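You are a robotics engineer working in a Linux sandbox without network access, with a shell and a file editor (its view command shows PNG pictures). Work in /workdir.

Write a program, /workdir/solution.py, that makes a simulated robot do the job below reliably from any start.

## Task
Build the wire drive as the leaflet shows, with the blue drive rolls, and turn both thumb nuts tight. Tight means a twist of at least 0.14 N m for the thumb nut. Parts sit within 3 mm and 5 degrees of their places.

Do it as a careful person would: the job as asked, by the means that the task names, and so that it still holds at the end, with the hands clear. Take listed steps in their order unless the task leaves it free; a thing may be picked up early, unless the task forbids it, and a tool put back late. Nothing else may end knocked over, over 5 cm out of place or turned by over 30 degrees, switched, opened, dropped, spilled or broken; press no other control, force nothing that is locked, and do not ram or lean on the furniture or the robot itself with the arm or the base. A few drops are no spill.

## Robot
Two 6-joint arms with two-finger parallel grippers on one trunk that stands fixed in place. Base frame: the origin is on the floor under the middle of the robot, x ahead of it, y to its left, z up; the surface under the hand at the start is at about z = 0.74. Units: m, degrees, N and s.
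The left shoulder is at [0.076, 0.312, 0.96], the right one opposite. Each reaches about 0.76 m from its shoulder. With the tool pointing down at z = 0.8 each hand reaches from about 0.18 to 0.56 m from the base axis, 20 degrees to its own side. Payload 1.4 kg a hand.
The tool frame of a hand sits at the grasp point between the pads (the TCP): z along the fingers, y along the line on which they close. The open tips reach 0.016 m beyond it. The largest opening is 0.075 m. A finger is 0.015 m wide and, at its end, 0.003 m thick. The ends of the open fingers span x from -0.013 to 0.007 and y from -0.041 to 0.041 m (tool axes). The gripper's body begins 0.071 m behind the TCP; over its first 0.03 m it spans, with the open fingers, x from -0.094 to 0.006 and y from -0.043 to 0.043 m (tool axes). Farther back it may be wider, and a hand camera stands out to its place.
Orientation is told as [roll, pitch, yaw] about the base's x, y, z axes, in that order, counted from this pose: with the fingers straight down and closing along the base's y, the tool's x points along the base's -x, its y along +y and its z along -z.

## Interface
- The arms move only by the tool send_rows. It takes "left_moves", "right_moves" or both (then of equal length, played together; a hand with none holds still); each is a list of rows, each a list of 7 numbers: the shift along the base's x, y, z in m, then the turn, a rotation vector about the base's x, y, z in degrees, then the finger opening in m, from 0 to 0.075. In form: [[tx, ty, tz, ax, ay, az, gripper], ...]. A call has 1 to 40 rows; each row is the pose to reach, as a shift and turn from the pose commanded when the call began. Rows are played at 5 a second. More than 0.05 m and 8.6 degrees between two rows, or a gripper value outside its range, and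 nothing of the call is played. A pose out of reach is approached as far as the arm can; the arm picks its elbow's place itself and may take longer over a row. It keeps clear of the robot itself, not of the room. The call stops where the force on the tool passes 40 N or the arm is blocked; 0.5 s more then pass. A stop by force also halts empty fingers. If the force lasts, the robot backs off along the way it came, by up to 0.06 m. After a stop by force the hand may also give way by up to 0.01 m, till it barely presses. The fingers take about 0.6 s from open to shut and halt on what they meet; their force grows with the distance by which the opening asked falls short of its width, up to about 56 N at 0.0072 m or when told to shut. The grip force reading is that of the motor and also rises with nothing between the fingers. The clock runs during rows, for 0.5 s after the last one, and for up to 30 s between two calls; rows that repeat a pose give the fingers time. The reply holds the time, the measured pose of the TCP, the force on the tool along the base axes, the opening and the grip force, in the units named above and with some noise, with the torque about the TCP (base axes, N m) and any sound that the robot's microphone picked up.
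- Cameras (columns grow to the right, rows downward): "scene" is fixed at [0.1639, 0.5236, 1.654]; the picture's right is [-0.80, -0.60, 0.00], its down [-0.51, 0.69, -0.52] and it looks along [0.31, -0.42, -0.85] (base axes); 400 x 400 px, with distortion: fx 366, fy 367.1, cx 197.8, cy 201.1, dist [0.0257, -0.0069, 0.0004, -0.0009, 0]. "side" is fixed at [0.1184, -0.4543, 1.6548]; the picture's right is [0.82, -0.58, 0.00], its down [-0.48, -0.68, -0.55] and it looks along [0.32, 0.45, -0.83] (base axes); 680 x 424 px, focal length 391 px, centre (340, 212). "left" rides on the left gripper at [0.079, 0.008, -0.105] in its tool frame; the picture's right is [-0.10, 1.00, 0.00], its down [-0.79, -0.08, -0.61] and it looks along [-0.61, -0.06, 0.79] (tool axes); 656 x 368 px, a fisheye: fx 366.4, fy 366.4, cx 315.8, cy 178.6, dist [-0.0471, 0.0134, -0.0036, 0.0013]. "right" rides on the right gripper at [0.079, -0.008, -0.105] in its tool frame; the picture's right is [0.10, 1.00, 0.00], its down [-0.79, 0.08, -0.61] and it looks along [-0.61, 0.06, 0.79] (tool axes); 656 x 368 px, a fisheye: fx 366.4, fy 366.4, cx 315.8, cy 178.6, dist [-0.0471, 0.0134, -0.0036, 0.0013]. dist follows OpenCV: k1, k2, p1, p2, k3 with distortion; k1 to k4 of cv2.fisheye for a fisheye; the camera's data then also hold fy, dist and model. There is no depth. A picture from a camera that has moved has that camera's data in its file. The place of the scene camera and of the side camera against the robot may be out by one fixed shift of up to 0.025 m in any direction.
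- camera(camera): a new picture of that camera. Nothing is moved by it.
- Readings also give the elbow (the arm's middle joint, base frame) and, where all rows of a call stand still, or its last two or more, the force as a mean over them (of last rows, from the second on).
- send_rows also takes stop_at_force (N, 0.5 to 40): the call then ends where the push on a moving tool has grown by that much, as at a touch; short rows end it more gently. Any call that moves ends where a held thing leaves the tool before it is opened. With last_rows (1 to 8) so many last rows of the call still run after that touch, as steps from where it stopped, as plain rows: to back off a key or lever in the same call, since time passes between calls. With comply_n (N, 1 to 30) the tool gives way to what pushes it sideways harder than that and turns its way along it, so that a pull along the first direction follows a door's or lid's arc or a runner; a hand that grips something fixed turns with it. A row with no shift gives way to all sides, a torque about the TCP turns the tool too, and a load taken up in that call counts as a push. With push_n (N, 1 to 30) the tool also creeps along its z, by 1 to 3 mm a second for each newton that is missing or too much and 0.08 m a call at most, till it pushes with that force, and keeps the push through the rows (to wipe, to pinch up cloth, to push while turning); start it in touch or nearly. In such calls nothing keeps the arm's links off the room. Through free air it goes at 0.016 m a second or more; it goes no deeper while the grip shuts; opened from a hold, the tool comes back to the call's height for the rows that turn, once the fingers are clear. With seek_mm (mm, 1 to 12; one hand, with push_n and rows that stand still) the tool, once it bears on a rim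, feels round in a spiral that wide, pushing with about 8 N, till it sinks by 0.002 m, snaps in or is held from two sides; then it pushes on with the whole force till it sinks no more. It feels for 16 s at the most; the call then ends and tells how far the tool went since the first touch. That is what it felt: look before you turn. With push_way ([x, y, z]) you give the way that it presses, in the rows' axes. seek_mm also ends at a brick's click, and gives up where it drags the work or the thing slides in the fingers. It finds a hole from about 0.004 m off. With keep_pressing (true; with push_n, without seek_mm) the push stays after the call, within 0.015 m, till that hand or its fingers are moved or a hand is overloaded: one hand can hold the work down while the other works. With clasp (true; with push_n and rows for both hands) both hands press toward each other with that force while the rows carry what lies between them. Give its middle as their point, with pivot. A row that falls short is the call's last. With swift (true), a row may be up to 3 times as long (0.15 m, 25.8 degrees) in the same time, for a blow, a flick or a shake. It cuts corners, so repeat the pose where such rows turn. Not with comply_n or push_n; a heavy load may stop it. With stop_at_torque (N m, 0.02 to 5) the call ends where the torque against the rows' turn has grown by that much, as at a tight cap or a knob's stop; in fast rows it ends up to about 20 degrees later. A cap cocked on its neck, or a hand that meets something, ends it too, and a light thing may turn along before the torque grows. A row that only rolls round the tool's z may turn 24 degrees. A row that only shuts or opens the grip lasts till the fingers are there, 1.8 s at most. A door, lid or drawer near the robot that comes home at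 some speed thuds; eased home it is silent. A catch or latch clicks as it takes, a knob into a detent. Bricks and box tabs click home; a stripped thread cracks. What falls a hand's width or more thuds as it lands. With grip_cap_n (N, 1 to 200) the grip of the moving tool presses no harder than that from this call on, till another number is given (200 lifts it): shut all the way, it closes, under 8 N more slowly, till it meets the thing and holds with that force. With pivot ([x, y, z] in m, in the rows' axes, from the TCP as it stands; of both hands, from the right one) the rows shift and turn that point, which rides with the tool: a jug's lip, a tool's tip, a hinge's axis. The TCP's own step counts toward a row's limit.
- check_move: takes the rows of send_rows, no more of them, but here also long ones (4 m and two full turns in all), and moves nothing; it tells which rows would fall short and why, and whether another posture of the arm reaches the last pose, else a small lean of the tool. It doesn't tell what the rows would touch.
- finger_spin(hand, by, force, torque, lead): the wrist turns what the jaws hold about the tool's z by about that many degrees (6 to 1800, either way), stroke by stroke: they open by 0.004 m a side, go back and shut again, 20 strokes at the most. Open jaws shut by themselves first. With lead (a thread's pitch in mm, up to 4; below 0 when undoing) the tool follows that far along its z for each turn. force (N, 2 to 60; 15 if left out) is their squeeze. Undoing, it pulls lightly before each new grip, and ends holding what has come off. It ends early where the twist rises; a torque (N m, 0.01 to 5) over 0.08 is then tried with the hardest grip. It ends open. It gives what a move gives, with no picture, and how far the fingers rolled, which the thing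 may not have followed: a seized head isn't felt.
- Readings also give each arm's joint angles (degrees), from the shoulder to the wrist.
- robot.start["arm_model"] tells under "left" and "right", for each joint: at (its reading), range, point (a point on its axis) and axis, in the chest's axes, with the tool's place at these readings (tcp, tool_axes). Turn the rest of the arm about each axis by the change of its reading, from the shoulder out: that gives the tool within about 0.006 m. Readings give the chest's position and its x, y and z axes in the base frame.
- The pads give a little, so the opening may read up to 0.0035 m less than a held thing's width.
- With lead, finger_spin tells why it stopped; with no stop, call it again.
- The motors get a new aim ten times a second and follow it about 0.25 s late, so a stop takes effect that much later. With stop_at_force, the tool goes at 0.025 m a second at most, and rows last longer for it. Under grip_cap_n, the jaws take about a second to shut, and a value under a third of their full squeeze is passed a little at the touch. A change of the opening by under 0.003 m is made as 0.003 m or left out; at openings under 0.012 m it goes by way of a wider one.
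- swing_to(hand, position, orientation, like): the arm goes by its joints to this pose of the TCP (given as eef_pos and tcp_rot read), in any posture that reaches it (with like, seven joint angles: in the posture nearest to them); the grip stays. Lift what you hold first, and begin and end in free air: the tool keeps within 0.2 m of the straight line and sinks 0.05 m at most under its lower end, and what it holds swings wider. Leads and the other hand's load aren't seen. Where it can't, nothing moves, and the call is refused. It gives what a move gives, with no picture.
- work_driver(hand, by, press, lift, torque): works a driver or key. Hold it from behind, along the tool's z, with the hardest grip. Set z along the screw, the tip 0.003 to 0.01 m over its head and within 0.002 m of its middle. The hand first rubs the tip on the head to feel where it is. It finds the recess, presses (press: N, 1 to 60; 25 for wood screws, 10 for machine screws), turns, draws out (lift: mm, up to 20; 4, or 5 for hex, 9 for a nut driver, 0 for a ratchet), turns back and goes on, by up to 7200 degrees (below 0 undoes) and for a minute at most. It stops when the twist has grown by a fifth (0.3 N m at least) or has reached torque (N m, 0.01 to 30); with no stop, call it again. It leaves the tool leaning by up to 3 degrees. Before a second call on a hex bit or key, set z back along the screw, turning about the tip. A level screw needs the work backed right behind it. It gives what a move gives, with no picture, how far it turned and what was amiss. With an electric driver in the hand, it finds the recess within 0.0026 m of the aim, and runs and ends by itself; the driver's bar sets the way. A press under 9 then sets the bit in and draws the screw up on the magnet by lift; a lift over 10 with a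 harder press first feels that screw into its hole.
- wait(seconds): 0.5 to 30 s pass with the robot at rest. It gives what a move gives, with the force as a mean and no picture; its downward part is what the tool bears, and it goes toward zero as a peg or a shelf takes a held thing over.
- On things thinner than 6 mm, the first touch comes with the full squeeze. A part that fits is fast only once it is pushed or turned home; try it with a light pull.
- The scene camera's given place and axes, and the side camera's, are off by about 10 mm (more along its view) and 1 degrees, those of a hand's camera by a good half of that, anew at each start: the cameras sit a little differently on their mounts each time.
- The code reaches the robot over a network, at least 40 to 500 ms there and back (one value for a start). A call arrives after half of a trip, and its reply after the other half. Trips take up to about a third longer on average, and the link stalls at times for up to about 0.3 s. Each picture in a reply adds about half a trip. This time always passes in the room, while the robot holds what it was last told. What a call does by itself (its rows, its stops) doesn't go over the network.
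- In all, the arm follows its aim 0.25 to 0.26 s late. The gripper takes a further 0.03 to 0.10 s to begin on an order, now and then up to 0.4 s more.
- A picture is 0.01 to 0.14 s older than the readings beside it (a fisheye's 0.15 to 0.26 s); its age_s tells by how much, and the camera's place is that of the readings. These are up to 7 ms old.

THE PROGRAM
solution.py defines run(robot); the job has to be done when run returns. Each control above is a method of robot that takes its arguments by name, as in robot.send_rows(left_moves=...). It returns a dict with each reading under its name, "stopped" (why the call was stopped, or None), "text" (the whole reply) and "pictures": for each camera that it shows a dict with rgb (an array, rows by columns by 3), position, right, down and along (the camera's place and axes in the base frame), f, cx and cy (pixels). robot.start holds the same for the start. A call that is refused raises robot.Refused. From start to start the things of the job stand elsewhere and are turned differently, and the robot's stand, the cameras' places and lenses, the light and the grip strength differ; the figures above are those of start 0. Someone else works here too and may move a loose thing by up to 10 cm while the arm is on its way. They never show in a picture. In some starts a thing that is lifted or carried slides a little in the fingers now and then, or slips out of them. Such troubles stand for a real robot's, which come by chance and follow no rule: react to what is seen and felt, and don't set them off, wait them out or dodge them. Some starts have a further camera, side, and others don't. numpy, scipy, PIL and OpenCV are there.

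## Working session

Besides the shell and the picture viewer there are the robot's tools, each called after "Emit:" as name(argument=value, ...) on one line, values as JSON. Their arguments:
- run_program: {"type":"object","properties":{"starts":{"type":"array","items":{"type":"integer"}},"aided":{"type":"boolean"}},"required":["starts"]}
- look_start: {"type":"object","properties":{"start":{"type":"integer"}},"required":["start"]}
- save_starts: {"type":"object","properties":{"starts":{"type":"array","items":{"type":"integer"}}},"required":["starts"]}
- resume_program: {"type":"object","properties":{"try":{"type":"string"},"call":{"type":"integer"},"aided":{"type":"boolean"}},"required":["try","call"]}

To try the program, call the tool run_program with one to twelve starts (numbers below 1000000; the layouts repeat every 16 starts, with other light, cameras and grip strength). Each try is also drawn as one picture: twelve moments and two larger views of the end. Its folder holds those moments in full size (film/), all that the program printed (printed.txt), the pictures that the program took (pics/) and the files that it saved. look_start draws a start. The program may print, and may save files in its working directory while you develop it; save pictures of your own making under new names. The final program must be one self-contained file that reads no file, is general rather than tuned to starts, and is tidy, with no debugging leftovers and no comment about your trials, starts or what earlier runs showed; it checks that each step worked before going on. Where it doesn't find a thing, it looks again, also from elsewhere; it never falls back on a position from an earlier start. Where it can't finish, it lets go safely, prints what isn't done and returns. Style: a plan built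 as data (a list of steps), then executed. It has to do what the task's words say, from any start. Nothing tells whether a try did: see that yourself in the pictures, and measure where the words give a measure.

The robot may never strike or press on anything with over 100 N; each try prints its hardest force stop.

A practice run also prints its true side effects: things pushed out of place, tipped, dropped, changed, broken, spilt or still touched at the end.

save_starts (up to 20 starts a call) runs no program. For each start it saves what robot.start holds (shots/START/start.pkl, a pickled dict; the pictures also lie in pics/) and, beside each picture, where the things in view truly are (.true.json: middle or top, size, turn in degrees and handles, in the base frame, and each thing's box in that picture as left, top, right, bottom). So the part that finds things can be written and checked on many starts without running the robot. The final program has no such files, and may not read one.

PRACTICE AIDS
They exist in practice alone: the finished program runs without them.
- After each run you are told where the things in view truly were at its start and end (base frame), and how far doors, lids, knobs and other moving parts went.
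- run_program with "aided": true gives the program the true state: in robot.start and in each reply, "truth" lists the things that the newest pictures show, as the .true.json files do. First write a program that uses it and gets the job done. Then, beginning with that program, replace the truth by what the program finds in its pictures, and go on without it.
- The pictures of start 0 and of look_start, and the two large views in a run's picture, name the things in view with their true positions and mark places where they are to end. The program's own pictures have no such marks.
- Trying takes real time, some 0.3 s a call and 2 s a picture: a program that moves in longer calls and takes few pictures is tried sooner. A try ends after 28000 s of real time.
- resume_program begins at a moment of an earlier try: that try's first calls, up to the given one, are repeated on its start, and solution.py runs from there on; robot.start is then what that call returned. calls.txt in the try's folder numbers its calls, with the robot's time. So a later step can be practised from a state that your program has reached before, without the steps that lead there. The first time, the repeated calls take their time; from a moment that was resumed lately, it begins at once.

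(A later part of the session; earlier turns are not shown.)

```bash
cd /workdir; cat src/l_job.py
```

```text
# ---------------------------------------------------------------- doing the job

PITCH = 1.25
TRIES = 10
# The search for a pin or pocket, outward and sideways: to and fro, once round, and back to the middle.
SWEEP = [(out, 0) for out in np.r_[-3:4.1:0.7, 3:-2.1:-1]]
SWEEP += [(-2.5 * math.cos(a), 2.5 * math.sin(a)) for a in np.arange(13) * 0.6] + [(0, 1.2)] + [(0, 0)] * 5


def zigzag(count, size=1.3):
    return np.r_[size * (-1.0) ** np.arange(count - 4), 0.9, -0.7, 0, 0]


def offset(goal, place):
    """Shifts (mm) and turns (degrees) of the place against the goal."""
    return untwist(inv(goal) @ place) / DEGREES


class Load:
    """A thing in the fingers: held is its pose in the tool as last seen, expected where the pads should have it."""

    def __init__(self, thing, grip, held):
        self.thing, self.grip, self.kind = thing, grip, thing.kind
        x, y, _ = (held @ grip.frame)[1, :3]
        closing = math.degrees(math.atan2(-x, y))
        self.contact = grip.frame @ shift(z=grip.floor + 3) @ turn("z", 90 * round(closing / 90) if grip.flat else closing)
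        now = held @ self.contact
        squared = pose(now[:3, 3] * (1, 0, 1), rot(cross(now[:3, 1], np.array([0, 1.0, 0]))) @ now[:3, :3])
        self.held = self.expected = squared @ inv(self.contact)

    def firmness(self, slack=1.0):
        """How well the pads fix the thing; slack widens it for sliding and pivoting between them."""
        axes = self.contact[:3, :3].T
        change = np.block([[axes, axes @ cross(self.contact[:3, 3], np.eye(3))], [np.zeros((3, 3)), axes]])
        return change.T @ belief((1.2 * slack, 0.4, 1.2 * slack), (0.6, 0.8 * slack, 0.3 if self.grip.flat else 5)) @ change

    def slides(self):
        """Poses in the tool to which the thing may have slid."""
        moves = [shift(x, 0, z) for x in (-4, 0, 4) for z in (0, -4, -8)] + [turn("y", a) for a in (-20, -10, 10, 20)]
        return [self.held @ self.contact @ move @ inv(self.contact) for move in moves]


class Job:
    """Carries out the steps of the plan; plate is the plate's place as the working hand last saw it."""

    def __init__(self, robot):
        self.bench = Bench([Arm(robot, side, robot.start) for side in ("left", "right")])
        self.scout = Scout(self.bench)
        self.arm, self.plate = self.bench.arms[0], None

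    @property
    def load(self):
        return self.arm.load

    # ---- taking and letting go

    def spot(self, view, thing, reach):
        """Takes the thing's place from the picture, searching within reach pixels if it isn't just where it was."""
        kind, others = thing.kind, self.bench.solids(thing)
        found = fit([view], kind.shape, thing.place, thing.doubt(1.5, 2), others)
        if reach > 20 or found.score < 0.35:
            yaws = np.arange(4) * kind.period / 4 if kind.round and kind.period else (0,)
            wider = search(view, kind.shape, [thing.place @ turn("z", a) for a in yaws], reach, thing.doubt(6, 8), others)
            found = max(found, wider, key=lambda f: f.gain)
        LOG("spot", view, found, thing, reach)
        if found.score < 0.22:
            thing.lost = True
            raise Trouble("the %s is not where it was seen" % kind.name)
        thing.place = found.place if thing.fallen else upright(found.place)

    def take(self, way, gap, from_mat=True):
        bench, arm, thing, grip, planned = self.bench, way.arm, way.thing, way.grip, way.thing.place

        def grasp(rise=0.0):
            place = pose(thing.place[:3, 3], planned) if thing.kind.round else thing.place
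            return arm.drawn_in(shift(z=rise) @ place @ grip.tool)

        lowest, highest = thing.kind.levels(planned)
        self.arm, above = arm, max(highest + 16, lowest + 36) - apply(planned @ grip.tool, ((7, 0, TIP), (-3, 0, TIP)))[:, 2].min()
        thing.failures.append((arm, grasp()))
        bench.travel(arm, grasp(above), opening=grip.width + gap)
        view = arm.look()
        if from_mat:
            self.scout.confirm(view, thing)
        self.spot(view, thing, 30)
        if from_mat and cost_of(bench, arm, grasp(), grip.width + gap, thing) == math.inf:
            raise Trouble("the %s needs another grip" % thing.kind.name)
        thing.shaken = True
        arm.settle(grasp(above - 3), grasp())
        for _ in range(4):
            self.spot(arm.look(), thing, 16)
            miss = offset(grasp(), arm.tool)[:3]
            LOG("at grasp", miss)
            if np.all(np.abs(miss) < (2.0, 2.3, 1.7)):
                break
            if miss[2] < -6:
                arm.settle(arm.drawn_in(shift(z=above - 5) @ arm.aim), grasp(above - 5), grasp(above - 5), grasp())
            else:
                arm.settle(grasp(5), pose(0.5 * (arm.aim - arm.tool)[:3, 3]) @ grasp())
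        arm.grip(0, grip_cap_n=200)
        LOG("closed", arm.opening, grip.width)
        if not -4 < arm.opening - grip.width < 2:
            thing.lost = True
            self.let_go(grip.width + gap)
            raise Trouble("the fingers did not get the %s" % thing.kind.name)
        arm.load, thing.failures = Load(thing, grip, inv(arm.tool) @ thing.place), []
        bench.loose.remove(thing)

    def let_go(self, opening):
        arm, self.arm.load = self.arm, None
        arm.play([arm.tool] * 3)
        arm.grip(opening)
        arm.go(arm.drawn_in(shift(z=15) @ arm.aim), arm.drawn_in(shift(z=38) @ arm.aim), step=8)

    def held_place(self):
        if self.arm.opening < self.load.grip.width - 5:
            raise Trouble("the %s slipped from the fingers" % self.load.kind.name)
        return self.arm.tool @ self.load.held

    def tool_for(self, place, rise=0.0):
        return self.arm.drawn_in(shift(z=rise) @ place @ inv(self.load.held))

    def locate(self, view, covers=()):
        """Takes the plate's place from the picture. If that is far from the one expected, the arm's errors are fitted anew."""
        bench = self.bench
        others = bench.assembly()[1:] + list(covers)
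        found = fit([view], PLATE, bench.plate, belief(1.5, 0.3), others)
        self.plate = found.place
        if found.score < 0.42:
            wider = plate_in(view, bench.plate, others)
            LOG("locate", found.score, wider.score, wider.length, offset(bench.plate, wider.place))
            if wider.score > max(1.3 * found.score, 0.33) and wider.length > 300:
                seen = inv(view.frame) @ wider.place
                bench.add_sight(view, wider)
                self.plate = view.arm.placed(view).frame @ seen

    def sight(self):
        """Looks where the held thing sits in the fingers, and where the plate lies from here."""
        self.held_place()
        view, load, shape = self.arm.look(), self.load, self.load.kind.shape
        self.locate(view, [(shape, view.tool @ load.held)])
        others = self.bench.assembly(self.plate)
        held = fit([view], shape, view.tool @ load.held, load.firmness(), others, view.tool @ load.expected)
        slid = max((fit([view], shape, view.tool @ start, load.firmness(4), others) for start in load.slides()), key=lambda f: f.gain)
        LOG("sight", view, held, slid, self)
        if slid.score > max(1.3 * held.score, 0.3):
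            held, load.expected = slid, inv(view.tool) @ slid.place
        load.held = inv(view.tool) @ held.place
        LOG("plate", view, self)
        return view

    def height_over(self, goal):
        """Looks how high the held thing is over this pose on the plate; infinite if it is beside it.

        A picture hardly tells distance, so most of what the thing seems to be too near or too far is taken back.
        """
        eye, place = self.sight().frame[:3, 3], self.held_place()
        way, miss = unit(place[:3, 3] - eye), (place - self.plate @ goal)[:3, 3]
        height = miss[2] - way[2] * (miss[:2] @ way[:2]) / (way[:2] @ way[:2] + 0.3)
        LOG("height", height, miss)
        return height if norm(miss[:2]) < 6 else math.inf

    def lower(self, goal, force, wiggle=0.0):
        """Lowers the held thing to the goal and presses it down."""
        count = math.ceil(max(offset(goal, self.held_place())[2], 5) / 2.5)
        start, end = pose(((self.arm.tool - self.arm.aim)[:3, 3]) * (0, 0, 1)) @ self.arm.aim, self.tool_for(goal)
        tools = [between(start, end, (k + 1) / count) for k in range(count)]
        tools += [self.tool_for(goal @ turn("z", wiggle * a)) for a in (0, 0) + (0.5, 1, 0.3, -0.3, -1, -0.5) * bool(wiggle) + (0,) * 6]
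        self.arm.play(tools, zigzag(len(tools)), presses=np.minimum(np.arange(len(tools)) / 3 + 0.5, force))
        LOG("lower", offset(goal, self.held_place()))

    def set_down(self, place, gap):
        """Sets the held thing on the mat. If it leans a little, it drops onto its foot."""
        bench, thing, width = self.bench, self.load.thing, self.load.grip.width
        bench.travel(self.arm, self.tool_for(place, 30))
        self.sight()
        self.arm.settle(self.tool_for(place, 8), step=6, free=True)
        self.lower(place, 1.3)
        thing.lost = lean(place) > 1
        thing.place = self.held_place() if thing.lost else pose((*self.held_place()[:2, 3], place[2, 3]), upright(self.held_place()))
        bench.loose.append(thing)
        self.let_go(width + gap)

    def fetch(self, step):
        """Takes up a part for this step. Returns the pose on the plate in which it is to go on."""
        bench = self.bench
        for relay in (True, False, False, False):
            self.scout.find_lost(step.kind)
            things = [thing for thing in bench.loose if thing.kind is step.kind and not thing.lost]
            for gap in (PICKING_GAP, TIGHT_GAP):
                if way := best_way(bench, things, bench.plate @ step.seat @ turn("z", step.swing), relay, gap):
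                    break
            else:
                for thing in things:
                    thing.lost = True
                break
            LOG("way", step.label, way)
            self.take(way, gap)
            end = way.end @ turn("z", heading(way.grip.tool @ self.load.held) * step.kind.round)
            if way.final:
                return inv(bench.plate) @ end
            self.set_down(end, gap)
        raise Trouble("no arm can bring the %s" % step.label)

    # ---- putting parts on

    def feel(self, goal, entry, aim):
        """Lands the thing near its pin or pocket and slides it about, pressing ever harder. Returns where it ends."""
        frame, flat = turn("z", bearing(self.arm, goal[:3, 3]))[:3, :3], self.load.kind.flat

        def tool(spot, up, k=0):
            wiggle = np.radians([1.5 * math.sin(0.85 * k), 1.5 * math.sin(0.6 * k), 2.5 * math.sin(1.3 * k)]) * flat
            return self.tool_for(pose(frame @ (*(aim + spot), entry + up)) @ goal @ pose(axes=rot(wiggle)))

        self.arm.settle(tool(SWEEP[0], 4), step=6)
        LOG("felt from", frame.T @ (self.held_place() - goal)[:3, 3])
        tools = [tool(SWEEP[0], up) for up in (2, 0, -1)] + [tool(spot, -1, k * any(spot)) for k, spot in enumerate(SWEEP)]
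        presses = np.interp(range(len(tools)), (1, 3, 19, 33), (0, 1, 1.1, 4.5 if flat else 2.2))
        self.arm.play(tools, zigzag(len(tools)), presses=presses)
        LOG("felt to", aim[1], entry, frame.T @ (self.held_place() - goal)[:3, 3])
        return (frame.T @ (self.held_place() - goal)[:3, 3])[:2]

    def landings(self, step, goal):
        """Lands the held thing on its pin or pocket again and again, aiming against the way it drifts."""
        bench, clear = self.bench, max(step.entry, STUD_TOP - goal[2, 3] if step.kind is BLUE_ROLL else 0)
        bench.travel(self.arm, self.tool_for(bench.plate @ goal, clear + 16))
        self.sight()
        drift = np.zeros(2)
        for aside in (0, 0, 0, -1, 1, 0, -2, 2):
            self.arm.settle(self.tool_for(self.plate @ goal, clear + 8), step=6, free=True)
            self.sight()
            end = self.feel(self.plate @ goal, step.entry, (0, aside) - drift)
            drift = np.clip(drift + 0.4 * (end - (0, aside)), -2.5, 2.5)
            yield

    def push_home(self, step, goal):
        """Presses the held thing down to its seat, swings it shut and lets it go."""
        self.lower(self.plate @ goal, 1.6)
        seat = goal if step.kind.round else step.seat @ turn("z", -step.swing / 8)
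        if step.swing:
            self.lower(self.plate @ seat, 0.7)
        for force in (2.5, 4.0, 0):
            height = self.height_over(seat)
            if not (force and 1.8 < height < math.inf):
                break
            self.lower(self.plate @ seat, force, 9.0 if step.kind.round else 2.0)
        if height > step.entry - 2.8:
            raise Trouble("the %s did not go down" % step.label)
        self.bench.fitted[step.label] = Thing(step.kind, seat)
        self.let_go(self.load.grip.width + PLACING_GAP)

    def inspect(self, step, view):
        """Measures the fitted part in the picture. Returns its pose on the plate."""
        bench, thing = self.bench, self.bench.fitted[step.label]
        self.locate(view)
        seat = self.plate @ pose(step.seat[:3, 3], thing.place)
        yaws = np.arange(3) * step.kind.period / 3 if step.kind.round else (0, -8, 8, 3 * step.swing, 5 * step.swing)
        starts = [seat @ turn("z", a) for a in sorted(set(yaws))] + [seat @ shift(z=z) for z in (3.5, 7, 11)]
        found = max((fit([view], step.kind.shape, start, belief((0.7, 0.7, 3), (1, 1, 5)), bench.assembly(self.plate, thing)) for start in starts),
                    key=lambda f: f.score)
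        LOG("inspect", view, found, step, self)
        if found.score < 0.22:
            self.unfit(step, seat).lost = True
            raise Trouble("the %s is not on the plate" % step.label)
        return inv(self.plate) @ found.place

    def unfit(self, step, place):
        """Counts a fitted part among the loose ones again."""
        thing = self.bench.fitted.pop(step.label)
        thing.place, thing.shaken = upright(place), True
        self.bench.loose.append(thing)
        return thing

    def check(self, step, view=None):
        """Looks whether the part sits right, and seats it again if not. It is less strict after a second look."""
        for allowed in (2.0 if view is None else 2.8, 2.4, 2.8, 2.8):
            place, view = self.inspect(step, view or self.arm.look()), None
            miss = offset(step.seat, place)
            yaw = 0.0 if step.kind.round else miss[5] + step.swing / 6
            if abs(miss[2]) < allowed and abs(yaw) < allowed * (1.0 if step.swing else 1.4):
                self.bench.fitted[step.label].place = step.seat @ turn("z", heading(place))
                return
            thing = self.unfit(step, self.plate @ place)
            options = holds(self.bench, thing, thing.place, PLACING_GAP)
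            if not options:
                break
            self.take(Way(*options[0], thing, thing.place), TIGHT_GAP, from_mat=False)
            self.sight()
            self.push_home(step, step.seat @ turn("z", heading(inv(self.plate) @ self.held_place())))
        raise Trouble("the %s does not sit right" % step.label)

    def fit(self, step):
        if step.label not in self.bench.fitted:
            if step.locks:
                self.review(Step("review", step.locks))
            goal = self.fetch(step)
            if not any(self.height_over(goal) < step.entry - 3 for _ in self.landings(step, goal)):
                raise Trouble("the %s did not go in" % step.label)
            self.push_home(step, goal)
        self.check(step)

    def review(self, step):
        """Goes back to a part that can swivel, since later work may have turned it."""
        bench = self.bench
        if step.label not in bench.fitted:
            self.fit(step)
        elif view := self.scout.close_look(bench.fitted[step.label], bench.plate @ step.seat):
            self.check(step, view)

    # ---- the thumb nuts

    def start(self, step):
        """Turns the nut onto its stud till a light pull doesn't lift it off."""
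        goal = self.fetch(step) @ turn("z", START_TURN)
        yaws = np.r_[np.linspace(0, -2 * START_TURN, 11), np.full(9, -2 * START_TURN)]
        presses = np.r_[np.full(12, 2.2), 1, 0, -1, -2, np.full(4, -2.8)]
        for _ in self.landings(step, goal):
            self.arm.play([self.tool_for(self.plate @ goal @ turn("z", a), step.entry) for a in yaws], zigzag(len(yaws)), presses=presses)
            if self.height_over(goal) < step.entry + 3:
                self.bench.fitted[step.label] = Thing(NUT, shift(z=step.entry) @ step.seat)
                self.let_go(self.load.grip.width + 9)
                return
        raise Trouble("the thread did not take the %s" % step.label)

    def tighten(self, step):
        if step.label not in self.bench.fitted:
            self.start(step)
        bench, wrench = self.bench, min((Wrench(arm, self.bench.plate @ step.seat) for arm in self.bench.arms), key=lambda w: w.cost)
        self.arm = wrench.arm
        bench.travel(self.arm, wrench.at(0, 38), opening=wrench.opening)
        height = offset(step.seat, self.inspect(step, self.arm.look()))[2]
        wrench.centre = (self.plate @ step.seat)[:3, 3]
        self.arm.settle(wrench.at(0, 26), wrench.at(0, -1), step=4)
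        tight = wrench.run_down(height / PITCH * 360)
        self.let_go(wrench.opening)
        height = offset(step.seat, self.inspect(step, self.arm.look()))[2]
        if not tight or height > 2.2:
            raise Trouble("the %s is not tight yet" % step.label)
        bench.fitted[step.label].place = step.seat

    # ---- the whole job

    def recover(self):
        """After trouble: sets down what the hand holds, or notes that it is gone."""
        bench, arm, load = self.bench, self.arm, self.load
        if load is not None and arm.opening > load.grip.width - 5:
            rests = [load.kind.tipped(load.grip.tool[:3, 1] * math.radians(a)) for a in (0, math.copysign(90, load.grip.tilt))]
            for rest in rests:
                places = sorted((place @ rest for place in free_places(bench, load.thing)),
                                key=lambda place: effort(arm, place @ inv(load.held)) + norm((place - arm.tool)[:2, 3]) / 300)
                for place in places[:30]:
                    if cost_of(bench, arm, self.tool_for(place), load.grip.width + PICKING_GAP, None) < math.inf:
                        return self.set_down(place, PICKING_GAP)
            raise Trouble("there is no room to set down the %s" % load.kind.name)
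        if load is not None:
            load.thing.place, load.thing.lost, arm.load = upright(arm.tool @ load.held), True, None
            bench.loose.append(load.thing)

    def carry_out(self, step):
        for _ in range(TRIES):
            try:
                self.recover()
                return getattr(self, step.action)(step)
            except Trouble as trouble:
                print("%s %s: %s" % (step.action, step.label, trouble))
        raise Trouble("gave up after %d tries" % TRIES)

    def withdraw(self):
        """Lets go of whatever is held and takes both hands away."""
        for action in [self.recover] + [functools.partial(self.bench.move, arm, arm.home) for arm in self.bench.arms]:
            try:
                action()
            except Trouble as trouble:
                print("While clearing the hands: %s" % trouble)


class Wrench:
    """Turns a thumb nut stroke by stroke. With the tool tilted like this, the wrist stays over the stud."""

    GRIP = Grip(NUT, 0, 16, NUT.floors[0])

    def __init__(self, arm, seat):
        self.arm, self.centre, self.opening = arm, seat[:3, 3], self.GRIP.width + 9
        self.facing = bearing(arm, self.centre)
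        self.sweep = max((a for a in range(0, 81, 5) if all(strain(arm, self.at(b, 0)) < 0.7 for b in (0, -a, a))), default=0)
        self.cost = effort(arm, self.at(0, 0)) - self.sweep / 10

    def at(self, yaw, height):
        return pose(self.centre + (0, 0, height), turn("z", self.facing + yaw)) @ self.GRIP.tool

    @property
    def yaw(self):
        return heading(self.arm.tool @ inv(self.at(0, 0)))

    def stroke(self, end, size, height, **options):
        yaws = np.linspace(self.yaw, end, math.ceil(abs(end - self.yaw) / size) + 1)[1:]
        return self.arm.play([self.arm.aim] + [self.at(a, height) for a in (*yaws, end, end, end)], (1.5, -1.1, 0), **options)

    def turn_back(self, end):
        self.arm.play([self.arm.tool] * 2)
        if not self.stroke(end, 18, -1, opening=self.opening, swift=True):
            raise Trouble("the open fingers were stopped at the nut")

    def run_down(self, left):
        """Turns the nut on with a light grip, slowly over the last of the degrees left. Tells whether it got tight."""
        while left > -700:
            self.turn_back(self.sweep)
            far = left > 500
            free = self.stroke(-self.sweep, 16 if far else 7.5, -2, opening=0, grip_cap_n=24, stop_at_torque=0.15, swift=far)
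            left -= max(self.sweep - self.yaw, 20)
            LOG("stroke", left, self.yaw, free, self.arm.opening, self.arm.moment, self.arm.tool[:3, 3] - self.at(self.yaw, 0)[:3, 3])
            if (not free or left < -300) and left < 700 and self.pull_tight():
                return True
        return False

    def pull_tight(self):
        """Turns on with the full grip till the wrist lags behind and its torque is well over what is asked."""
        arm, held_up = self.arm, 0
        self.turn_back(min(self.sweep, 30))
        arm.grip(0, grip_cap_n=200)
        for yaw in np.arange(self.yaw - 3, -min(self.sweep, 40), -2.5):
            if not arm.play([self.at(yaw, -2)] * 2) or arm.opening < self.GRIP.width - 4:
                break
            LOG("tight", self.yaw - yaw, arm.moment)
            lag, torque = self.yaw - yaw, arm.moment[2]
            held_up += lag > 3.0 and torque > 0.38
            if held_up == 5 or lag > 3.6 and torque > 0.52:
                return True
        return False


def run(robot):
    job, left = Job(robot), list(PLAN)
    try:
        job.scout.take_stock(robot.start["pictures"])
        while left:
            job.carry_out(left[0])
            LOG("done", left[0], job)
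            left.pop(0)
    except (Trouble, robot.Refused) as trouble:
        print("Stopped: %s" % trouble)
    job.withdraw()
    print("Not done: " + ", ".join("%s %s" % (step.action, step.label) for step in left) if left else "The wire drive is built.")
```

```bash
cd /workdir; cat src/j_scout.py src/d_kinds.py; head -c 6000 runs/046_start108/out.txt
```

```text
# ---------------------------------------------------------------- looking round

# The tool's distance from the arm's foot, its height over the table, its tilt and its turn.
LOOKOUTS = ((230, 175, -8, 0), (260, 200, 0, 80), (260, 200, 0, -80), (330, 250, 3, 0), (420, 225, 8, 0))


def bearing(arm, point):
    x, y = point[:2] - arm.chain.base[:2]
    return math.degrees(math.atan2(y, x))


def viewpoint(target, yaw, tilt, distance):
    """The tool's pose from which its camera sees the target beside the fingers, from this far."""
    tool = pointing(yaw, tilt)
    return pose(target - apply(tool, (79 - 0.45 * distance, 0, -105 + 0.89 * distance)), tool)


def plate_in(view, guess, others=()):
    """The plate as the picture shows it, some centimetres and degrees from the guess at the most."""
    starts = [nearer(view, guess, k) @ turn("z", a) for k in (0.9, 1, 1.1) for a in (-6, 0, 6)]
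    return fit([view], PLATE, search(view, PLATE, starts, 70, belief(20, 5), others, 6).place, belief(20, 5), others)


def right_way_up(view, place):
    """The middle guide's place or its reverse, whichever puts its wire hole on the darker spot."""
    def darkness(guess):
        face = math.copysign(11.85, apply(inv(guess), view.frame[:3, 3])[0])
        patch = np.dstack([np.full((11, 11), face), *np.meshgrid(np.linspace(-2.5, 2.5, 11), np.linspace(18.4, 23.4, 11))])
        light = cv2.remap(tints(view)[..., 2].copy(), view.project(apply(guess, patch)).astype(np.float32), None, cv2.INTER_LINEAR)
        LOG("hole", light.min() - np.median(light))
        return light.min() - np.median(light)

    return min((place, place @ shift(z=34) @ turn("x", 180)), key=darkness)


class Scout:
    """Finds the plate, the leaflet and the loose things with the hands' cameras."""

    def __init__(self, bench):
        self.bench, self.views = bench, []

    def look_from(self, arm, tool):
        self.bench.travel(arm, tool, opening=75)
        self.views.append(arm.look())
        return self.views[-1]

    def survey(self, solids):
        return Survey([view.arm.placed(view) for view in self.views], self.bench.plate, solids)

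    def guesses(self, pictures):
        """Where the plate may be: by each fixed camera, then by a sweep of the hands."""
        for name in ("scene", "side"):
            if name in pictures:
                yield from plate_guesses([View(pictures[name])])
        for arm, side in itertools.product(self.bench.arms, (70, 35, 0, -30)):
            self.look_from(arm, arm.polar(side * arm.outward, 280, TABLE_HEIGHT + 250, 10))
        yield from plate_guesses(self.views)

    def find_plate(self, pictures):
        """Returns the arm that saw it."""
        bench = self.bench
        for guess in self.guesses(pictures):
            bench.plate = guess
            arm = min(bench.arms, key=lambda a: norm(guess[:3, 3] - a.chain.base))
            tilt = np.clip(math.degrees(math.atan2(norm((guess[:3, 3] - arm.chain.base)[:2]) - 200, 290)) - 27, 0, 35)
            view = self.look_from(arm, arm.polar(np.clip(bearing(arm, guess[:3, 3]), -90, 90), 280, TABLE_HEIGHT + 250, tilt))
            found = max((plate_in(view, guess @ turn("z", a)) for a in (0, 180)), key=lambda f: f.gain)
            LOG("first", found.score, found.place[:3, 3], heading(found.place), lean(found.place))
            if found.score > 0.35 and found.length > 400:
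                bench.add_sight(view, found)
                return arm
        raise Trouble("the plate was not found")

    def calibrate(self, arm):
        """Looks at the plate in five postures that differ as much as they can."""
        bench, centre = self.bench, self.bench.plate[:3, 3]
        tools = [viewpoint(centre, bearing(arm, centre) + yaw, tilt, distance)
                 for yaw in range(-75, 76, 15) for tilt in (0, 10, 20, 30, 38) for distance in (230, 260, 300)]
        options = [(tool, arm.angles(tool)) for tool in tools if strain(arm, tool) < 0.5 and tool[2, 3] > centre[2] + 85]
        chosen = sorted(options, key=lambda o: strain(arm, o[0]) + abs(o[1][5]) / 100 - o[0][2, 3] / 200)[:1]
        while 0 < len(chosen) < 5:
            chosen.append(max(options, key=lambda o: min(norm((o[1] - q) * (2, 2, 1, 1, 1, 0.5)) for _, q in chosen)))
        for tool, _ in chosen[:1] + sorted(chosen[1:], key=lambda o: o[1][5]):
            view = self.look_from(arm, tool)
            found = plate_in(view, bench.plate)
            LOG("calibrate", arm.side, found.score, untwist(inv(bench.plate) @ found.place) / DEGREES)
            if found.score > 0.38:
                bench.add_sight(view, found)

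    def covered(self, arm, tool, cells):
        """Which of the points the arm's camera shows well from this pose."""
        frame = tool @ arm.mount
        seen = apply(inv(frame), cells)
        good = arm.lens.inside(arm.lens.pixels(seen), 15) & (norm(seen, axis=1) < 500) & (seen[:, 2] > 0)
        for shape, place in [(hand_shape(75), tool)] + self.bench.assembly() + self.bench.fixtures():
            good[good] = ~shape.hides(apply(inv(place), frame[:3, 3]), apply(inv(place), cells[good]), 4)
        return good

    def table_points(self):
        """The table's points round the plate that an arm can reach."""
        cells = apply(self.bench.plate, [(x, y, TABLE + 10) for x in range(-500, 501, 20) for y in range(-260, 321, 20)])
        reach = np.min([norm((cells - arm.chain.base)[:, :2], axis=1) for arm in self.bench.arms], axis=0)
        return cells[(reach > 150) & (reach < 720)]

    def tour(self, arms, cells, enough):
        """Poses from which the arms add the most to what the pictures show of these points, in a handy order."""
        options = []
        for arm, side, (radius, height, tilt, yaw) in itertools.product(arms, range(-48, 109, 12), LOOKOUTS):
            tool = arm.polar(side * arm.outward, radius, TABLE_HEIGHT + height, tilt, yaw)
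            if strain(arm, tool) < 0.85 and self.bench.room(apply(tool, hand_cloud(75))) > 15:
                options.append((arm, tool, self.covered(arm, tool, cells)))
        worth = 0.25 ** sum((self.covered(view.arm, view.tool, cells) for view in self.views), np.zeros(len(cells)))
        chosen = []
        while options and len(chosen) < 12:
            arm, tool, good = options.pop(int(np.argmax([worth @ option[2] for option in options])))
            if worth @ good < enough * len(cells):
                break
            worth[good] *= 0.25
            chosen.append((arm, tool))
        return sorted(chosen, key=lambda c: (arms.index(c[0]), bearing(c[0], c[1][:3, 3]) * c[0].outward))

    def take_stock(self, pictures):
        """Finds the plate, learns the arms' errors against it, and finds all else that is on the table."""
        bench = self.bench
        first = self.find_plate(pictures)
        arms = sorted(bench.arms, key=lambda arm: arm is not first)
        for k, arm in enumerate(arms):
            self.calibrate(arm)
            bench.leaflet = self.survey(bench.assembly()).leaflet()
            for _, tool in (stop for stop in self.tour(arms[k:], self.table_points(), 0.02) if stop[0] is arm):
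                self.look_from(arm, tool)
        bench.leaflet = self.survey(bench.assembly()).leaflet()
        survey = self.survey(bench.solids())
        bench.bare = survey.bare()
        bench.loose = [Thing(kind, bench.plate) for kind in KINDS for _ in range(kind.count)]
        for thing in bench.loose:
            thing.lost = True
        self.enter_finds(survey)
        LOG("stock", self)
        self.views = []

    def enter_finds(self, survey):
        """Gives the lost things the places that the survey finds for them; they stay lost where it is doubtful."""
        lost = [thing for thing in self.bench.loose if thing.lost]
        shaken = [thing.kind for thing in lost if thing.shaken]
        for found in survey.things([thing.kind for thing in lost], shaken):
            thing = min((t for t in lost if t.kind is found.kind), key=lambda t: norm(t.middle - found.middle))
            lost.remove(thing)
            LOG("found", found.kind.name, found.score, found.place[:3, 3], heading(found.place), lean(found.place))
            if found.score > LIKELY or thing.place is self.bench.plate:
                thing.place, thing.lost = found.place, found.score <= LIKELY
                thing.searches *= thing.lost
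                if thing.shaken and not thing.lost and (thing.fallen or thing.kind is MIDDLE_GUIDE):
                    self.examine(thing)

    def close_look(self, thing, place, lengthwise=0):
        """A close picture of the thing at this place, or None; lengthwise is the worth of looking along its x."""
        bench, middle, options = self.bench, apply(place, thing.kind.shape.centre), []
        for arm, yaw, tilt in itertools.product(bench.arms, range(0, 360, 15), (8, 20, 32)):
            tool = viewpoint(middle, yaw, tilt, 205)
            eye = (tool @ arm.mount)[:3, 3]
            if effort(arm, tool) < math.inf:
                sight = 20 * blindness(bench, thing, place, eye) - lengthwise * abs(unit(eye - middle) @ place[:3, 0])
                options.append((cost_of(bench, arm, tool, 75, None) + sight, arm, tool))
        cost, arm, tool = min(options, key=lambda option: option[0], default=(math.inf, None, None))
        if cost == math.inf:
            return None
        bench.travel(arm, tool, opening=75)
        return arm.look()

    def examine(self, thing):
        """Looks closely at how the thing lies."""
        bench, view = self.bench, self.close_look(thing, thing.place, 10)
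        if view is not None:
            self.views.append(view)
            found = self.survey(bench.solids(thing)).best_at(thing.kind, thing.middle * (1, 1, 0) + (0, 0, bench.table), True)
            LOG("examine", view, found)
            if found is not None and found.score > LIKELY:
                thing.place = right_way_up(view, found.place) if thing.kind is MIDDLE_GUIDE else found.place

    def find_lost(self, needed):
        """Looks for the lost things, first where they were last, and farther afield if no part of the needed kind is at hand."""
        bench, cells = self.bench, self.table_points()
        for reach, enough in ((130, 0.12), (260, 0.05), (2000, 0.02), (2000, 0.004)):
            short = all(thing.lost for thing in bench.loose if thing.kind is needed)
            lost = [thing for thing in bench.loose if thing.lost and (thing.searches < 2 or short and thing.kind is needed)]
            if not lost:
                break
            near = cells[np.min([norm((cells - thing.middle)[:, :2], axis=1) for thing in lost], axis=0) < reach]
            for arm, tool in self.tour(bench.arms, near, enough) if len(near) else ():
                self.look_from(arm, tool)
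            for thing in lost:
                thing.searches += 1
            if self.views:
                self.enter_finds(self.survey(bench.solids()))
        self.views = []
        if all(thing.lost for thing in bench.loose if thing.kind is needed):
            raise Trouble("no %s was found" % needed.name)

    def confirm(self, view, target):
        """Makes sure that the target and its neighbours are still where they were seen."""
        bench = self.bench
        survey = Survey([view], bench.plate, bench.assembly() + bench.fixtures())
        known = [thing for thing in bench.loose if not thing.lost]
        for thing in known:
            shown = survey.shown(0, apply(thing.place, thing.kind.shape.skin[::5]))
            if norm(thing.middle - target.middle) < 140 and shown > (0.4 if thing is target else 0.9) and len(target.failures) < 3:
                foot = thing.middle - (0, 0, thing.kind.shape.centre[2])
                fill, _, place = survey.match(thing.kind, foot, [pose(-foot) @ thing.place])[0]
                LOG("confirm", thing.kind.name, shown, fill, (place - thing.place)[:2, 3])
                if fill < 0.2 or norm((place - thing.place)[:2, 3]) > 17:
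                    found = search(view, thing.kind.shape, [thing.place], 20, thing.doubt(6, 8), bench.solids(thing))
                    LOG("confirm edges", found.score)
                    thing.lost = found.score < 0.33
        if any(thing.lost for thing in known):
            raise Trouble("something has been moved")


MAT, BLUE, GREEN, RED, YELLOW, BRASS, STEEL, BLACK, OTHER, HIDDEN = range(10)


class Kind:
    """A kind of part and how it is taken: about an upright through hold, with the fingertips down to one of the floors.

    widths maps the directions of closing that are allowed (degrees from the part's y) to the width between the pads.
    """

    def __init__(self, name, count, weight, shape, colours, floors, widths, hold=(0, 0), period=360):
        self.name, self.count, self.weight, self.shape, self.colours = name, count, weight, shape, colours
        self.floors, self.widths, self.hold, self.period = floors, widths, hold, period
        self.height = shape.skin[:, 2].max()
        self.round, self.flat = period < 90, len(widths) <= 4
        self.worth = np.zeros(HIDDEN + 1, np.float32)
        self.worth[[MAT, *colours]] = [-1, 1] + [0.6] * (len(colours) - 1)

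    def levels(self, place):
        """The heights of the part's lowest and highest point."""
        heights = apply(place, self.shape.skin)[:, 2]
        return heights.min(), heights.max()

    def tipped(self, vector):
        """The part turned by this rotation vector and resting on the level 0, with its middle over the origin."""
        place = pose(axes=rot(vector))
        return shift(*-apply(place, self.shape.centre)[:2], -self.levels(place)[0]) @ place

    def poses(self, down=None):
        """The ways in which it can face when it rests with that direction down, or stands upright."""
        if down is None:
            return [turn("z", a) @ self.tipped((0, 0, 0)) for a in ((0,) if self.round else range(0, self.period, 15))]
        rest = self.tipped(unit((-down[1], down[0], 0)) * math.acos(-unit(down)[2]))
        return [turn("z", a) @ rest for a in range(0, 360, 15)]


def all_round(width):
    return dict.fromkeys(range(0, 360, 15), width)


def four_ways(thickness, length):
    return {0: thickness, 90: length, 180: thickness, 270: length}


PLATE, LEAFLET, PLATFORM = plate_shape(), leaflet_shape(), platform_shape()
SMALL_GEAR = Kind("small gear", 1, 0.4, gear_shape(12, 13.45, 11.95, 8.96, 4.03, 18), (BRASS, YELLOW, BLACK), (9.8,), all_round(18), period=30)
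LARGE_GEAR = Kind("large gear", 2, 0.9, gear_shape(20, 20.9, 19.15, 10.67, 5.07, 20), (STEEL, BLACK), (10.2,), all_round(21.3), period=18)
BLUE_ROLL = Kind("blue drive roll", 2, 0.75, roll_shape(), (BLUE, STEEL, BLACK), (2.0,), all_round(40), period=0)
YELLOW_ROLL = Kind("yellow drive roll", 2, 0.75, BLUE_ROLL.shape, (YELLOW, BRASS, STEEL, BLACK), (2.0,), all_round(40), period=0)
NUT = Kind("thumb nut", 2, 0.25, nut_shape(), (BLACK, STEEL, BRASS), (3.5,), all_round(26), period=0)
MIDDLE_GUIDE = Kind("middle guide", 1, 0.9, middle_guide_shape(), (BRASS, YELLOW), (20.0, 25.0), four_ways(13.8, 23.7), period=180)
INLET_GUIDE = Kind("inlet guide", 1, 0.3, inlet_guide_shape(), (GREEN, BRASS), (20.0, 25.0), four_ways(15.5, 19.6))
LEFT_ARM = Kind("left pressure arm", 1, 1.75, arm_shape(-1), (STEEL, BLACK), (30.0, 33.5), four_ways(11.8, 23.7), (-27.7, -2.2))
RIGHT_ARM = Kind("right pressure arm", 1, 1.75, arm_shape(1), (STEEL, BLACK), (30.0, 33.5), four_ways(11.8, 23.7), (27.7, -2.2))
TENSIONER = Kind("tensioner", 2, 0.8, tensioner_shape(), (RED, BLACK, STEEL), (11.0, 15.7), all_round(16.2))
KINDS = (SMALL_GEAR, LARGE_GEAR, BLUE_ROLL, YELLOW_ROLL, NUT, MIDDLE_GUIDE, INLET_GUIDE, LEFT_ARM, RIGHT_ARM, TENSIONER)
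# The directions, in a part's frame, that can point down when it has fallen over; those that look alike are left out.
FALLS = {SMALL_GEAR: ((0, 1, 0), (0, 0.92, 0.38), (0, 0.01, 1)), LARGE_GEAR: ((0, 1, 0), (0, 0.78, 0.62), (0, 0.01, 1)),
         BLUE_ROLL: ((0, 1, 0),), YELLOW_ROLL: (), NUT: ((0, 1, 0),), MIDDLE_GUIDE: ((0, 1, 0), (1, 0, 0)), TENSIONER: ((1, -0.08, 0),),
         INLET_GUIDE: ((0, 1, 0), (0, -1, 0), (0, 0.01, 1), (-0.73, 0, -0.68), (0.87, 0, -0.49), (-1, 0, 0)),
         LEFT_ARM: ((-0.08, 1, 0), (0.5, -0.3, 0.8), (0, -0.43, 0.9), (0.96, -0.26, 0), (-0.72, -0.69, 0)),
         RIGHT_ARM: ((0.08, 1, 0), (-0.5, -0.3, 0.8), (0, -0.43, 0.9), (-0.96, -0.26, 0), (0.72, -0.69, 0))}


class Thing:
    """One part. When it is lost, place tells where it was last and searches how often it has been looked for since.

    It is shaken once the fingers have been at it; failures lists the arms and poses that didn't get it.
    """

    def __init__(self, kind, place, score=1.0):
        self.kind, self.place, self.score = kind, place, score
        self.lost, self.searches, self.shaken, self.failures = False, 0, False, []

    @property
    def middle(self):
        return apply(self.place, self.kind.shape.centre)

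    @property
    def fallen(self):
        return lean(self.place) > 12

    def doubt(self, shifts, yaw):
        """The belief that it has slid by about so many millimetres and turned by about so many degrees."""
        tip = 2.5 if self.fallen else 0.3
        return belief((shifts, shifts, min(2, shifts / 1.5)), (tip, tip, yaw), self.place)

    def covers(self, point):
        return self.kind.shape.distance(apply(inv(self.place), [(*point[:2], self.middle[2])]))[0] < 6
[4 9s] rest 1.2 0.1 0.0
[5 9s] first 0.57 [516.94  40.15 823.62] -85.56 6.27
[9 16s] calibrate left 0.56 [11.58 -7.05 -2.45 -0.5  -0.08 -0.13]
[13 24s] calibrate left 0.61 [-2.4   4.92  0.75 -0.09  0.13  0.25]
[17 31s] calibrate left 0.60 [-0.98 -1.71  1.44  0.11 -0.03  0.26]
[21 38s] calibrate left 0.61 [-0.27  1.26  1.4   0.26  0.36  0.28]
[25 46s] calibrate left 0.59 [-1.21  1.47  2.53  0.76  0.15 -0.02]
[46 88s] calibrate right 0.59 [-7.61 22.61  1.39  0.75 -0.34  3.86]
[50 97s] calibrate right 0.64 [ 2.37  1.63 -1.08 -0.03  0.29 -0.16]
[54 105s] calibrate right 0.56 [ 0.35  0.55  0.    0.11  0.02 -0.04]
[58 113s] calibrate right 0.59 [ 1.95  0.99  1.96  0.39 -0.15 -0.08]
[62 123s] calibrate right 0.59 [ 3.21  1.65 -0.34 -0.08 -0.07 -0.29]
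[78 156s] found blue drive roll 0.80 [392.59 -42.16 740.32] -0.00 0.03
[78 156s] found thumb nut 0.79 [ 498.87 -216.67  741.48] 0.38 0.27
[78 156s] found middle guide 0.75 [470.4  174.89 740.03] 61.65 0.15
[78 156s] found thumb nut 0.73 [ 587.71 -254.73  740.73] 0.00 0.00
[78 156s] found yellow drive roll 0.72 [ 521.   -137.72  739.21] 0.05 0.30
[78 156s] found yellow drive roll 0.72 [ 445.05 -214.55  740.47] -0.00 0.05
[78 156s] found blue drive roll 0.68 [ 523.26 -301.72  740.5 ] -0.14 0.27
[78 156s] found inlet guide 0.66 [474.32 298.54 740.9 ] -118.68 0.16
[78 156s] found large gear 0.65 [388.12 290.81 741.3 ] -0.35 0.11
[78 156s] found small gear 0.64 [562.41 155.88 740.71] 0.76 0.03
[78 156s] found large gear 0.61 [434.38 375.57 741.15] -5.82 0.24
[78 156s] found right pressure arm 0.54 [592.4  288.03 739.53] -68.51 0.29
[78 156s] found left pressure arm 0.53 [697.73 232.77 737.89] -85.58 0.60
[78 156s] found tensioner 0.52 [ 568.86 -123.25  740.17] -84.44 0.02
[78 156s] found tensioner 0.47 [458.35 -87.95 739.69] -93.70 0.12
[78 156s] STOCK 19 views; plate [485.81  51.67 790.92] -90.40 leaflet [673.98 -46.92 741.31] -89.31 bare 142 lost [] res [0.7  0.73 0.66 0.19 0.11 0.12]
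[78 156s] WAY small gear [562. 156.] left 0.85 tilt 8 closing 15 9.8 
[83 184s] rest 9.0 0.3 0.3
[84 184s] confirm small gear 0.93 0.47 [14. -4.]
[84 184s] confirm right pressure arm 0.93 0.32 [24.  6.]
[84 184s] confirm edges 0.62
[84 184s] spot small gear 30 0.44 [11.73 -4.32  2.53 -0.93 -3.53 -0.93]
   !! 85 send_rows stopped in row 10 (left hand): the arm was blocked (hand on something outside); the commanded pose is now the measured one ['stops so far: 1']
fit small gear: the left arm stopped short: stopped in row 10 (left hand): the arm was blocked (hand on something outside); the commanded pose is now the measured one
[85 188s] WAY small gear [574. 152.] left 0.95 tilt 16 closing 345 9.8 
   !! 86 send_rows stopped in row 7 (left hand): the arm was blocked; the commanded pose is now the measured one ['stops so far: 2']
fit small gear: the left arm stopped short: stopped in row 7 (left hand): the arm was blocked; the commanded pose is now the measured one
[86 192s] WAY small gear [574. 152.] left 1.96 tilt 16 closing 60 9.8 
[90 203s] rest 4.5 0.1 0.1
[91 203s] spot small gear 30 0.07 [ 1.89  2.29  3.63  1.2  -1.02  7.66]
fit small gear: the small gear is not where it was seen
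[95 212s] rest 2.2 0.1 0.1
[100 219s] found small gear 0.49 [560.71 154.46 740.75] 0.07 0.32
[100 219s] WAY small gear [561. 154.] left 2.36 tilt 8 closing 15 9.8 
[104 232s] spot small gear 30 0.41 [12.35 -2.56  5.12 -1.46 -3.61 28.9 ]
   !! 105 send_rows stopped in row 11 (left hand): the arm was blocked (hand on something outside); the commanded pose is now the measured one ['stops so far: 3']
fit small gear: the left arm stopped short: stopped in row 11 (left hand): the arm was blocked (hand on something outside); the commanded pose is now the measured one
[105 236s] WAY small gear [573. 152.] left 1.81 tilt 16 closing 270 9.8 
   !! 106 send_rows stopped in row 9 (left hand): the arm was blocked; the commanded pose is now the measured one ['stops so far: 4']
fit small gear: the left arm stopped short: stopped in row 9 (left hand): the arm was blocked; the commanded pose is now the measured one
[106 241s] WAY small gear [573. 152.] left 3.17 tilt 40 closing 240 9.8 
   !! 107 send_rows stopped in row 7 (left hand): the arm was blocked; the commanded pose is now the measured one ['stops so far: 5']
fit small gear: the left arm stopped short: stopped in row 7 (left hand): the arm was blocked; the commanded pose is now the measured one
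[107 246s] WAY small gear [573. 152.] left 3.23 tilt -8 closing 60 9.8 
   !! 108 send_rows stopped in row 7 (left hand): the force on the tool passed its limit at 40 N (the readings are from after the stop); the commanded pose is now the measured one ['stops so far: 6, the hardest at 40 N']
fit small gear: the left arm stopped short: stopped in row 7 (left hand): the force on the tool passed its limit at 40 N (the readings are from after the stop); the commanded pose is now the measured one
[108 250s] WAY small gear [573. 152.] left 3.47 tilt 44 closing 270 9.8 
   !! 109 send_rows stopped in row 7 (left hand): the force on the tool passed its limit at 40 N (the readings are from after the stop); the commanded pose is now the measured one ['stops so far: 7, the hardest at 40 N']
fit small gear: the left arm stopped short: stopped in row 7 (left hand): the force on the tool passed its limit at 40 N (the readings are from after the stop); the commanded pose is now the measured one
[109 254s] WAY small gear [573. 152.] left 3.66 tilt 8 closing 30 9.8 
   !! 110 send_rows stopped in row 7 (left hand): the force on the tool passed its limit at 40 N (the readings are from after the stop); the commanded pose is now the measured one ['stops so far: 8, the hardest at 40 N']
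fit small gear: the left arm stopped short: stopped in row 7 (left hand): the force on the tool passed its limit at 40 N (the readings are from after the stop); the commanded pose is now the measured one
[110 261s] WAY small gear [573. 152.] left 3.76 tilt 16 closing 270 9.8 
   !! 111 send_rows st
```

```bash
cd /workdir; ls runs/046_start108 | head -50; ls runs/046_start108/film runs/046_start108/pics | head -80; sed -n 76,112p runs/046_start108/calls.txt | cut -c1-260; cat dev/dbg.py | head -80
```

```text
calls.txt
film
film.png
out.txt
pics
printed.txt
s084_spot.jpg
s091_spot.jpg
s104_spot.jpg
solution.py
runs/046_start108/film:
00_0s.png
01_13s.png
02_36s.png
03_53s.png
04_77s.png
05_87s.png
06_111s.png
07_133s.png
08_175s.png
09_199s.png
10_246s.png
11_269s.png

runs/046_start108/pics:
000_left.json
000_left.png
000_right.json
000_right.png
000_scene.json
000_scene.png
000_side.json
000_side.png
006_left.json
006_left.png
011_left.json
011_left.png
016_left.json
016_left.png
021_left.json
021_left.png
026_left.json
026_left.png
031_left.json
031_left.png
036_left.json
036_left.png
041_left.json
041_left.png
046_left.json
046_left.png
051_left.json
051_left.png
058_right.json
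058_right.png
063_right.json
063_right.png
068_right.json
068_right.png
073_right.json
073_right.png
078_right.json
078_right.png
083_right.json
083_right.png
088_right.json
088_right.png
093_right.json
093_right.png
097_right.json
097_right.png
104_left.json
104_left.png
113_left.json
113_left.png
119_left.json
119_left.png
123_left.json
123_left.png
128_left.json
128_left.png
76 154.0 s wait
77 155.5 s wait
78 155.7 s camera
79 175.1 s send_rows
80 180.5 s send_rows
81 181.7 s wait
82 183.1 s wait
83 184.3 s wait
84 184.5 s camera
85 187.6 s send_rows
86 192.4 s send_rows
87 199.0 s send_rows
88 200.2 s wait
89 201.7 s wait
90 202.8 s wait
91 203.0 s camera
92 208.3 s send_rows
93 209.5 s wait
94 210.9 s wait
95 212.1 s wait
96 212.3 s camera
97 216.7 s send_rows
98 217.8 s wait
99 219.3 s wait
100 219.5 s camera
101 229.9 s send_rows
102 231.0 s wait
103 232.5 s wait
104 232.7 s camera
105 235.9 s send_rows
106 240.9 s send_rows
107 245.7 s send_rows
108 250.2 s send_rows
109 254.3 s send_rows
110 260.7 s send_rows
111 265.4 s send_rows
112 267.4 s send_rows
from t_way import *
import lib as L, contextlib, traceback
N=[0];CALLS=[0];NOW=[0];T0=time.time();JOB=[None]
def fmt(x): return ('%.2f'%x) if isinstance(x,(float,np.floating)) else str(x)
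def d6(a,b): return untwist(inv(a)@b)/DEGREES
def snap(view,items,tag):
    N[0]+=1;cv2.imwrite('s%03d_%s.jpg'%(CALLS[0],tag),draw(view,items,2))
TRUTH=[None];START=[int(os.getcwd().split('start')[-1]) if 'start' in os.getcwd() else 0];PT=[]
def against_truth(J,v):
    if not TRUTH[0]: return ''
    if not PT: PT.append(plate_of(START[0]))
    k=J.load.kind;s=k.shape.skin;c=(s.min(0)+s.max(0))/2
    if k is TENSIONER: c=np.array([0,29.2,12])
    M=PT[0]@inv(J.plate);e=apply(M@v.tool@J.load.held,c)
    ts=[t for t in TRUTH[0] if NAMES.get(t['name']) is k and 'centre' in t]
    if not ts: return 'no truth'
    t=min(ts,key=lambda t:norm(np.array(t['centre'])*1000-e));d=e-np.array(t['centre'])*1000
    w=unit(e-apply(M,v.frame[:3,3]));side=unit(cross(np.array([0,0,1.]),w))
    return 'ERR los,side,up %s tilt %s'%(np.array([d@w,d@side,d@cross(w,side)]).round(1),t.get('tilt'))
def LOG(tag,*a):
    T='[%d %.0fs]'%(CALLS[0],NOW[0])
    if tag=='spot':
        v,f,th,reach=a;print(T,'spot',th.kind.name,reach,fmt(f.score),d6(th.place,f.place));snap(v,[(th.kind.shape,f.place)],'spot')
    elif tag=='sight':
        v,h,s,J=a;print(T,'sight',fmt(h.score),d6(v.tool@J.load.held,h.place),'slid',fmt(s.score),*(['SLID',d6(v.tool@J.load.held,s.place)] if s.score>max(1.3*h.score,0.3) else []),end=' ')
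    elif tag=='plate':
        v,J=a;print('plate',d6(J.bench.plate,J.plate)[:3],against_truth(J,v));snap(v,[(J.load.kind.shape,v.tool@J.load.held)]+J.bench.assembly(J.plate),'sight')
    elif tag=='inspect':
        v,f,st,J=a;print(T,'INSPECT',st.label,fmt(f.score),d6(J.plate@st.seat,f.place));snap(v,[(st.kind.shape,f.place)]+J.bench.assembly(J.plate,J.bench.fitted[st.label]),'check')
    elif tag=='rest':
        if len(a)>2: print(T,'rest',*a)
    elif tag=='examine':
        v,f=a
        if f: print(T,'examine',f.kind.name,fmt(f.score),f.place[:3,3],fmt(lean(f.place)));snap(v,[(f.kind.shape,f.place)],'examine')
    elif tag=='way':
        l,w=a;print(T,'WAY',l,w.thing.place[:2,3].round(),w.arm.side,fmt(w.cost),'tilt',w.grip.tilt,'closing',w.grip.closing,w.grip.floor,'' if w.final else 'RELAY %s lean %.0f>%.0f'%(w.end[:2,3].round(),lean(w.thing.place),lean(w.end)))
    elif tag=='stock':
        B=a[0].bench;print(T,'STOCK',len(a[0].views),'views; plate',B.plate[:3,3],fmt(heading(B.plate)),'leaflet',B.leaflet[:3,3],fmt(heading(B.leaflet)),'bare',len(B.bare),'lost',[t.kind.name for t in B.loose if t.lost],'res',np.array([untwist(s@inv(m.true(ang,m.errors))@B.plate)/DEGREES for m,ang,s,w in B.sights]).std(0))
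    elif tag=='done':
        st,J=a;i=PLAN.index(st);print(T,'DONE',i,st.action,st.label,'real %.0f cpu %.0f'%(time.time()-T0,time.process_time()));save(J,i)
    else: print(T,tag,*map(fmt,a))
L.LOG=LOG
class Counting:
    def __init__(s,r): s._r=r
    def __getattr__(s,n):
        x=getattr(s._r,n)
        if n in('start','Refused'): return x
        def f(**k):
            CALLS[0]+=1;o=x(**k);NOW[0]=o.get('time_s',NOW[0]);TRUTH[0]=o.get('truth')
            if o.get('stopped') or any(w in o['text'] for w in ('out of reach','ound','click','thud','crack')): print('   !!',CALLS[0],n,o.get('stopped'),[l for l in o['text'].split('\n') if not l.startswith(('left','right','chest','time','stopped'))])
            return o
        return f
def _named():
    d={n:o for n,o in vars(L).items() if isinstance(o,(Kind,Shape))}
    return d
def save(job,tag):
    ids={id(o):n for n,o in _named().items()}
    class P(pickle.Pickler):
        def persistent_id(s,o): return 'robot' if isinstance(o,Counting) else ids.get(id(o))
    for a in job.bench.arms: a.reply={k:v for k,v in a.reply.items() if k!='pictures'}
    with open('ck_%s.pkl'%tag,'wb') as f: P(f).dump((job,CALLS[0]))
def load(path,robot):
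    nm=_named()
    class U(pickle.Unpickler):
        def persistent_load(s,n): return robot if n=='robot' else nm[n]
    job,CALLS[0]=U(open(path,'rb')).load();return job
def logged(f):
    def run(robot):
        with open('out.txt','w',buffering=1) as o, contextlib.redirect_stdout(o):
            try: f(Counting(robot))
            except Exception: traceback.print_exc(file=o)
    return run
def resume(path,robot,upto=99):
    job=load(path,robot);k=int(path.split('ck_')[-1][:-4])
    try:
        for st in PLAN[k+1:upto]: job.carry_out(st);LOG('done',st,job)
    except Trouble as t: print('Stopped',t)
    job.withdraw()
def pics_of(run):
    """call number -> picture path without ending"""
```

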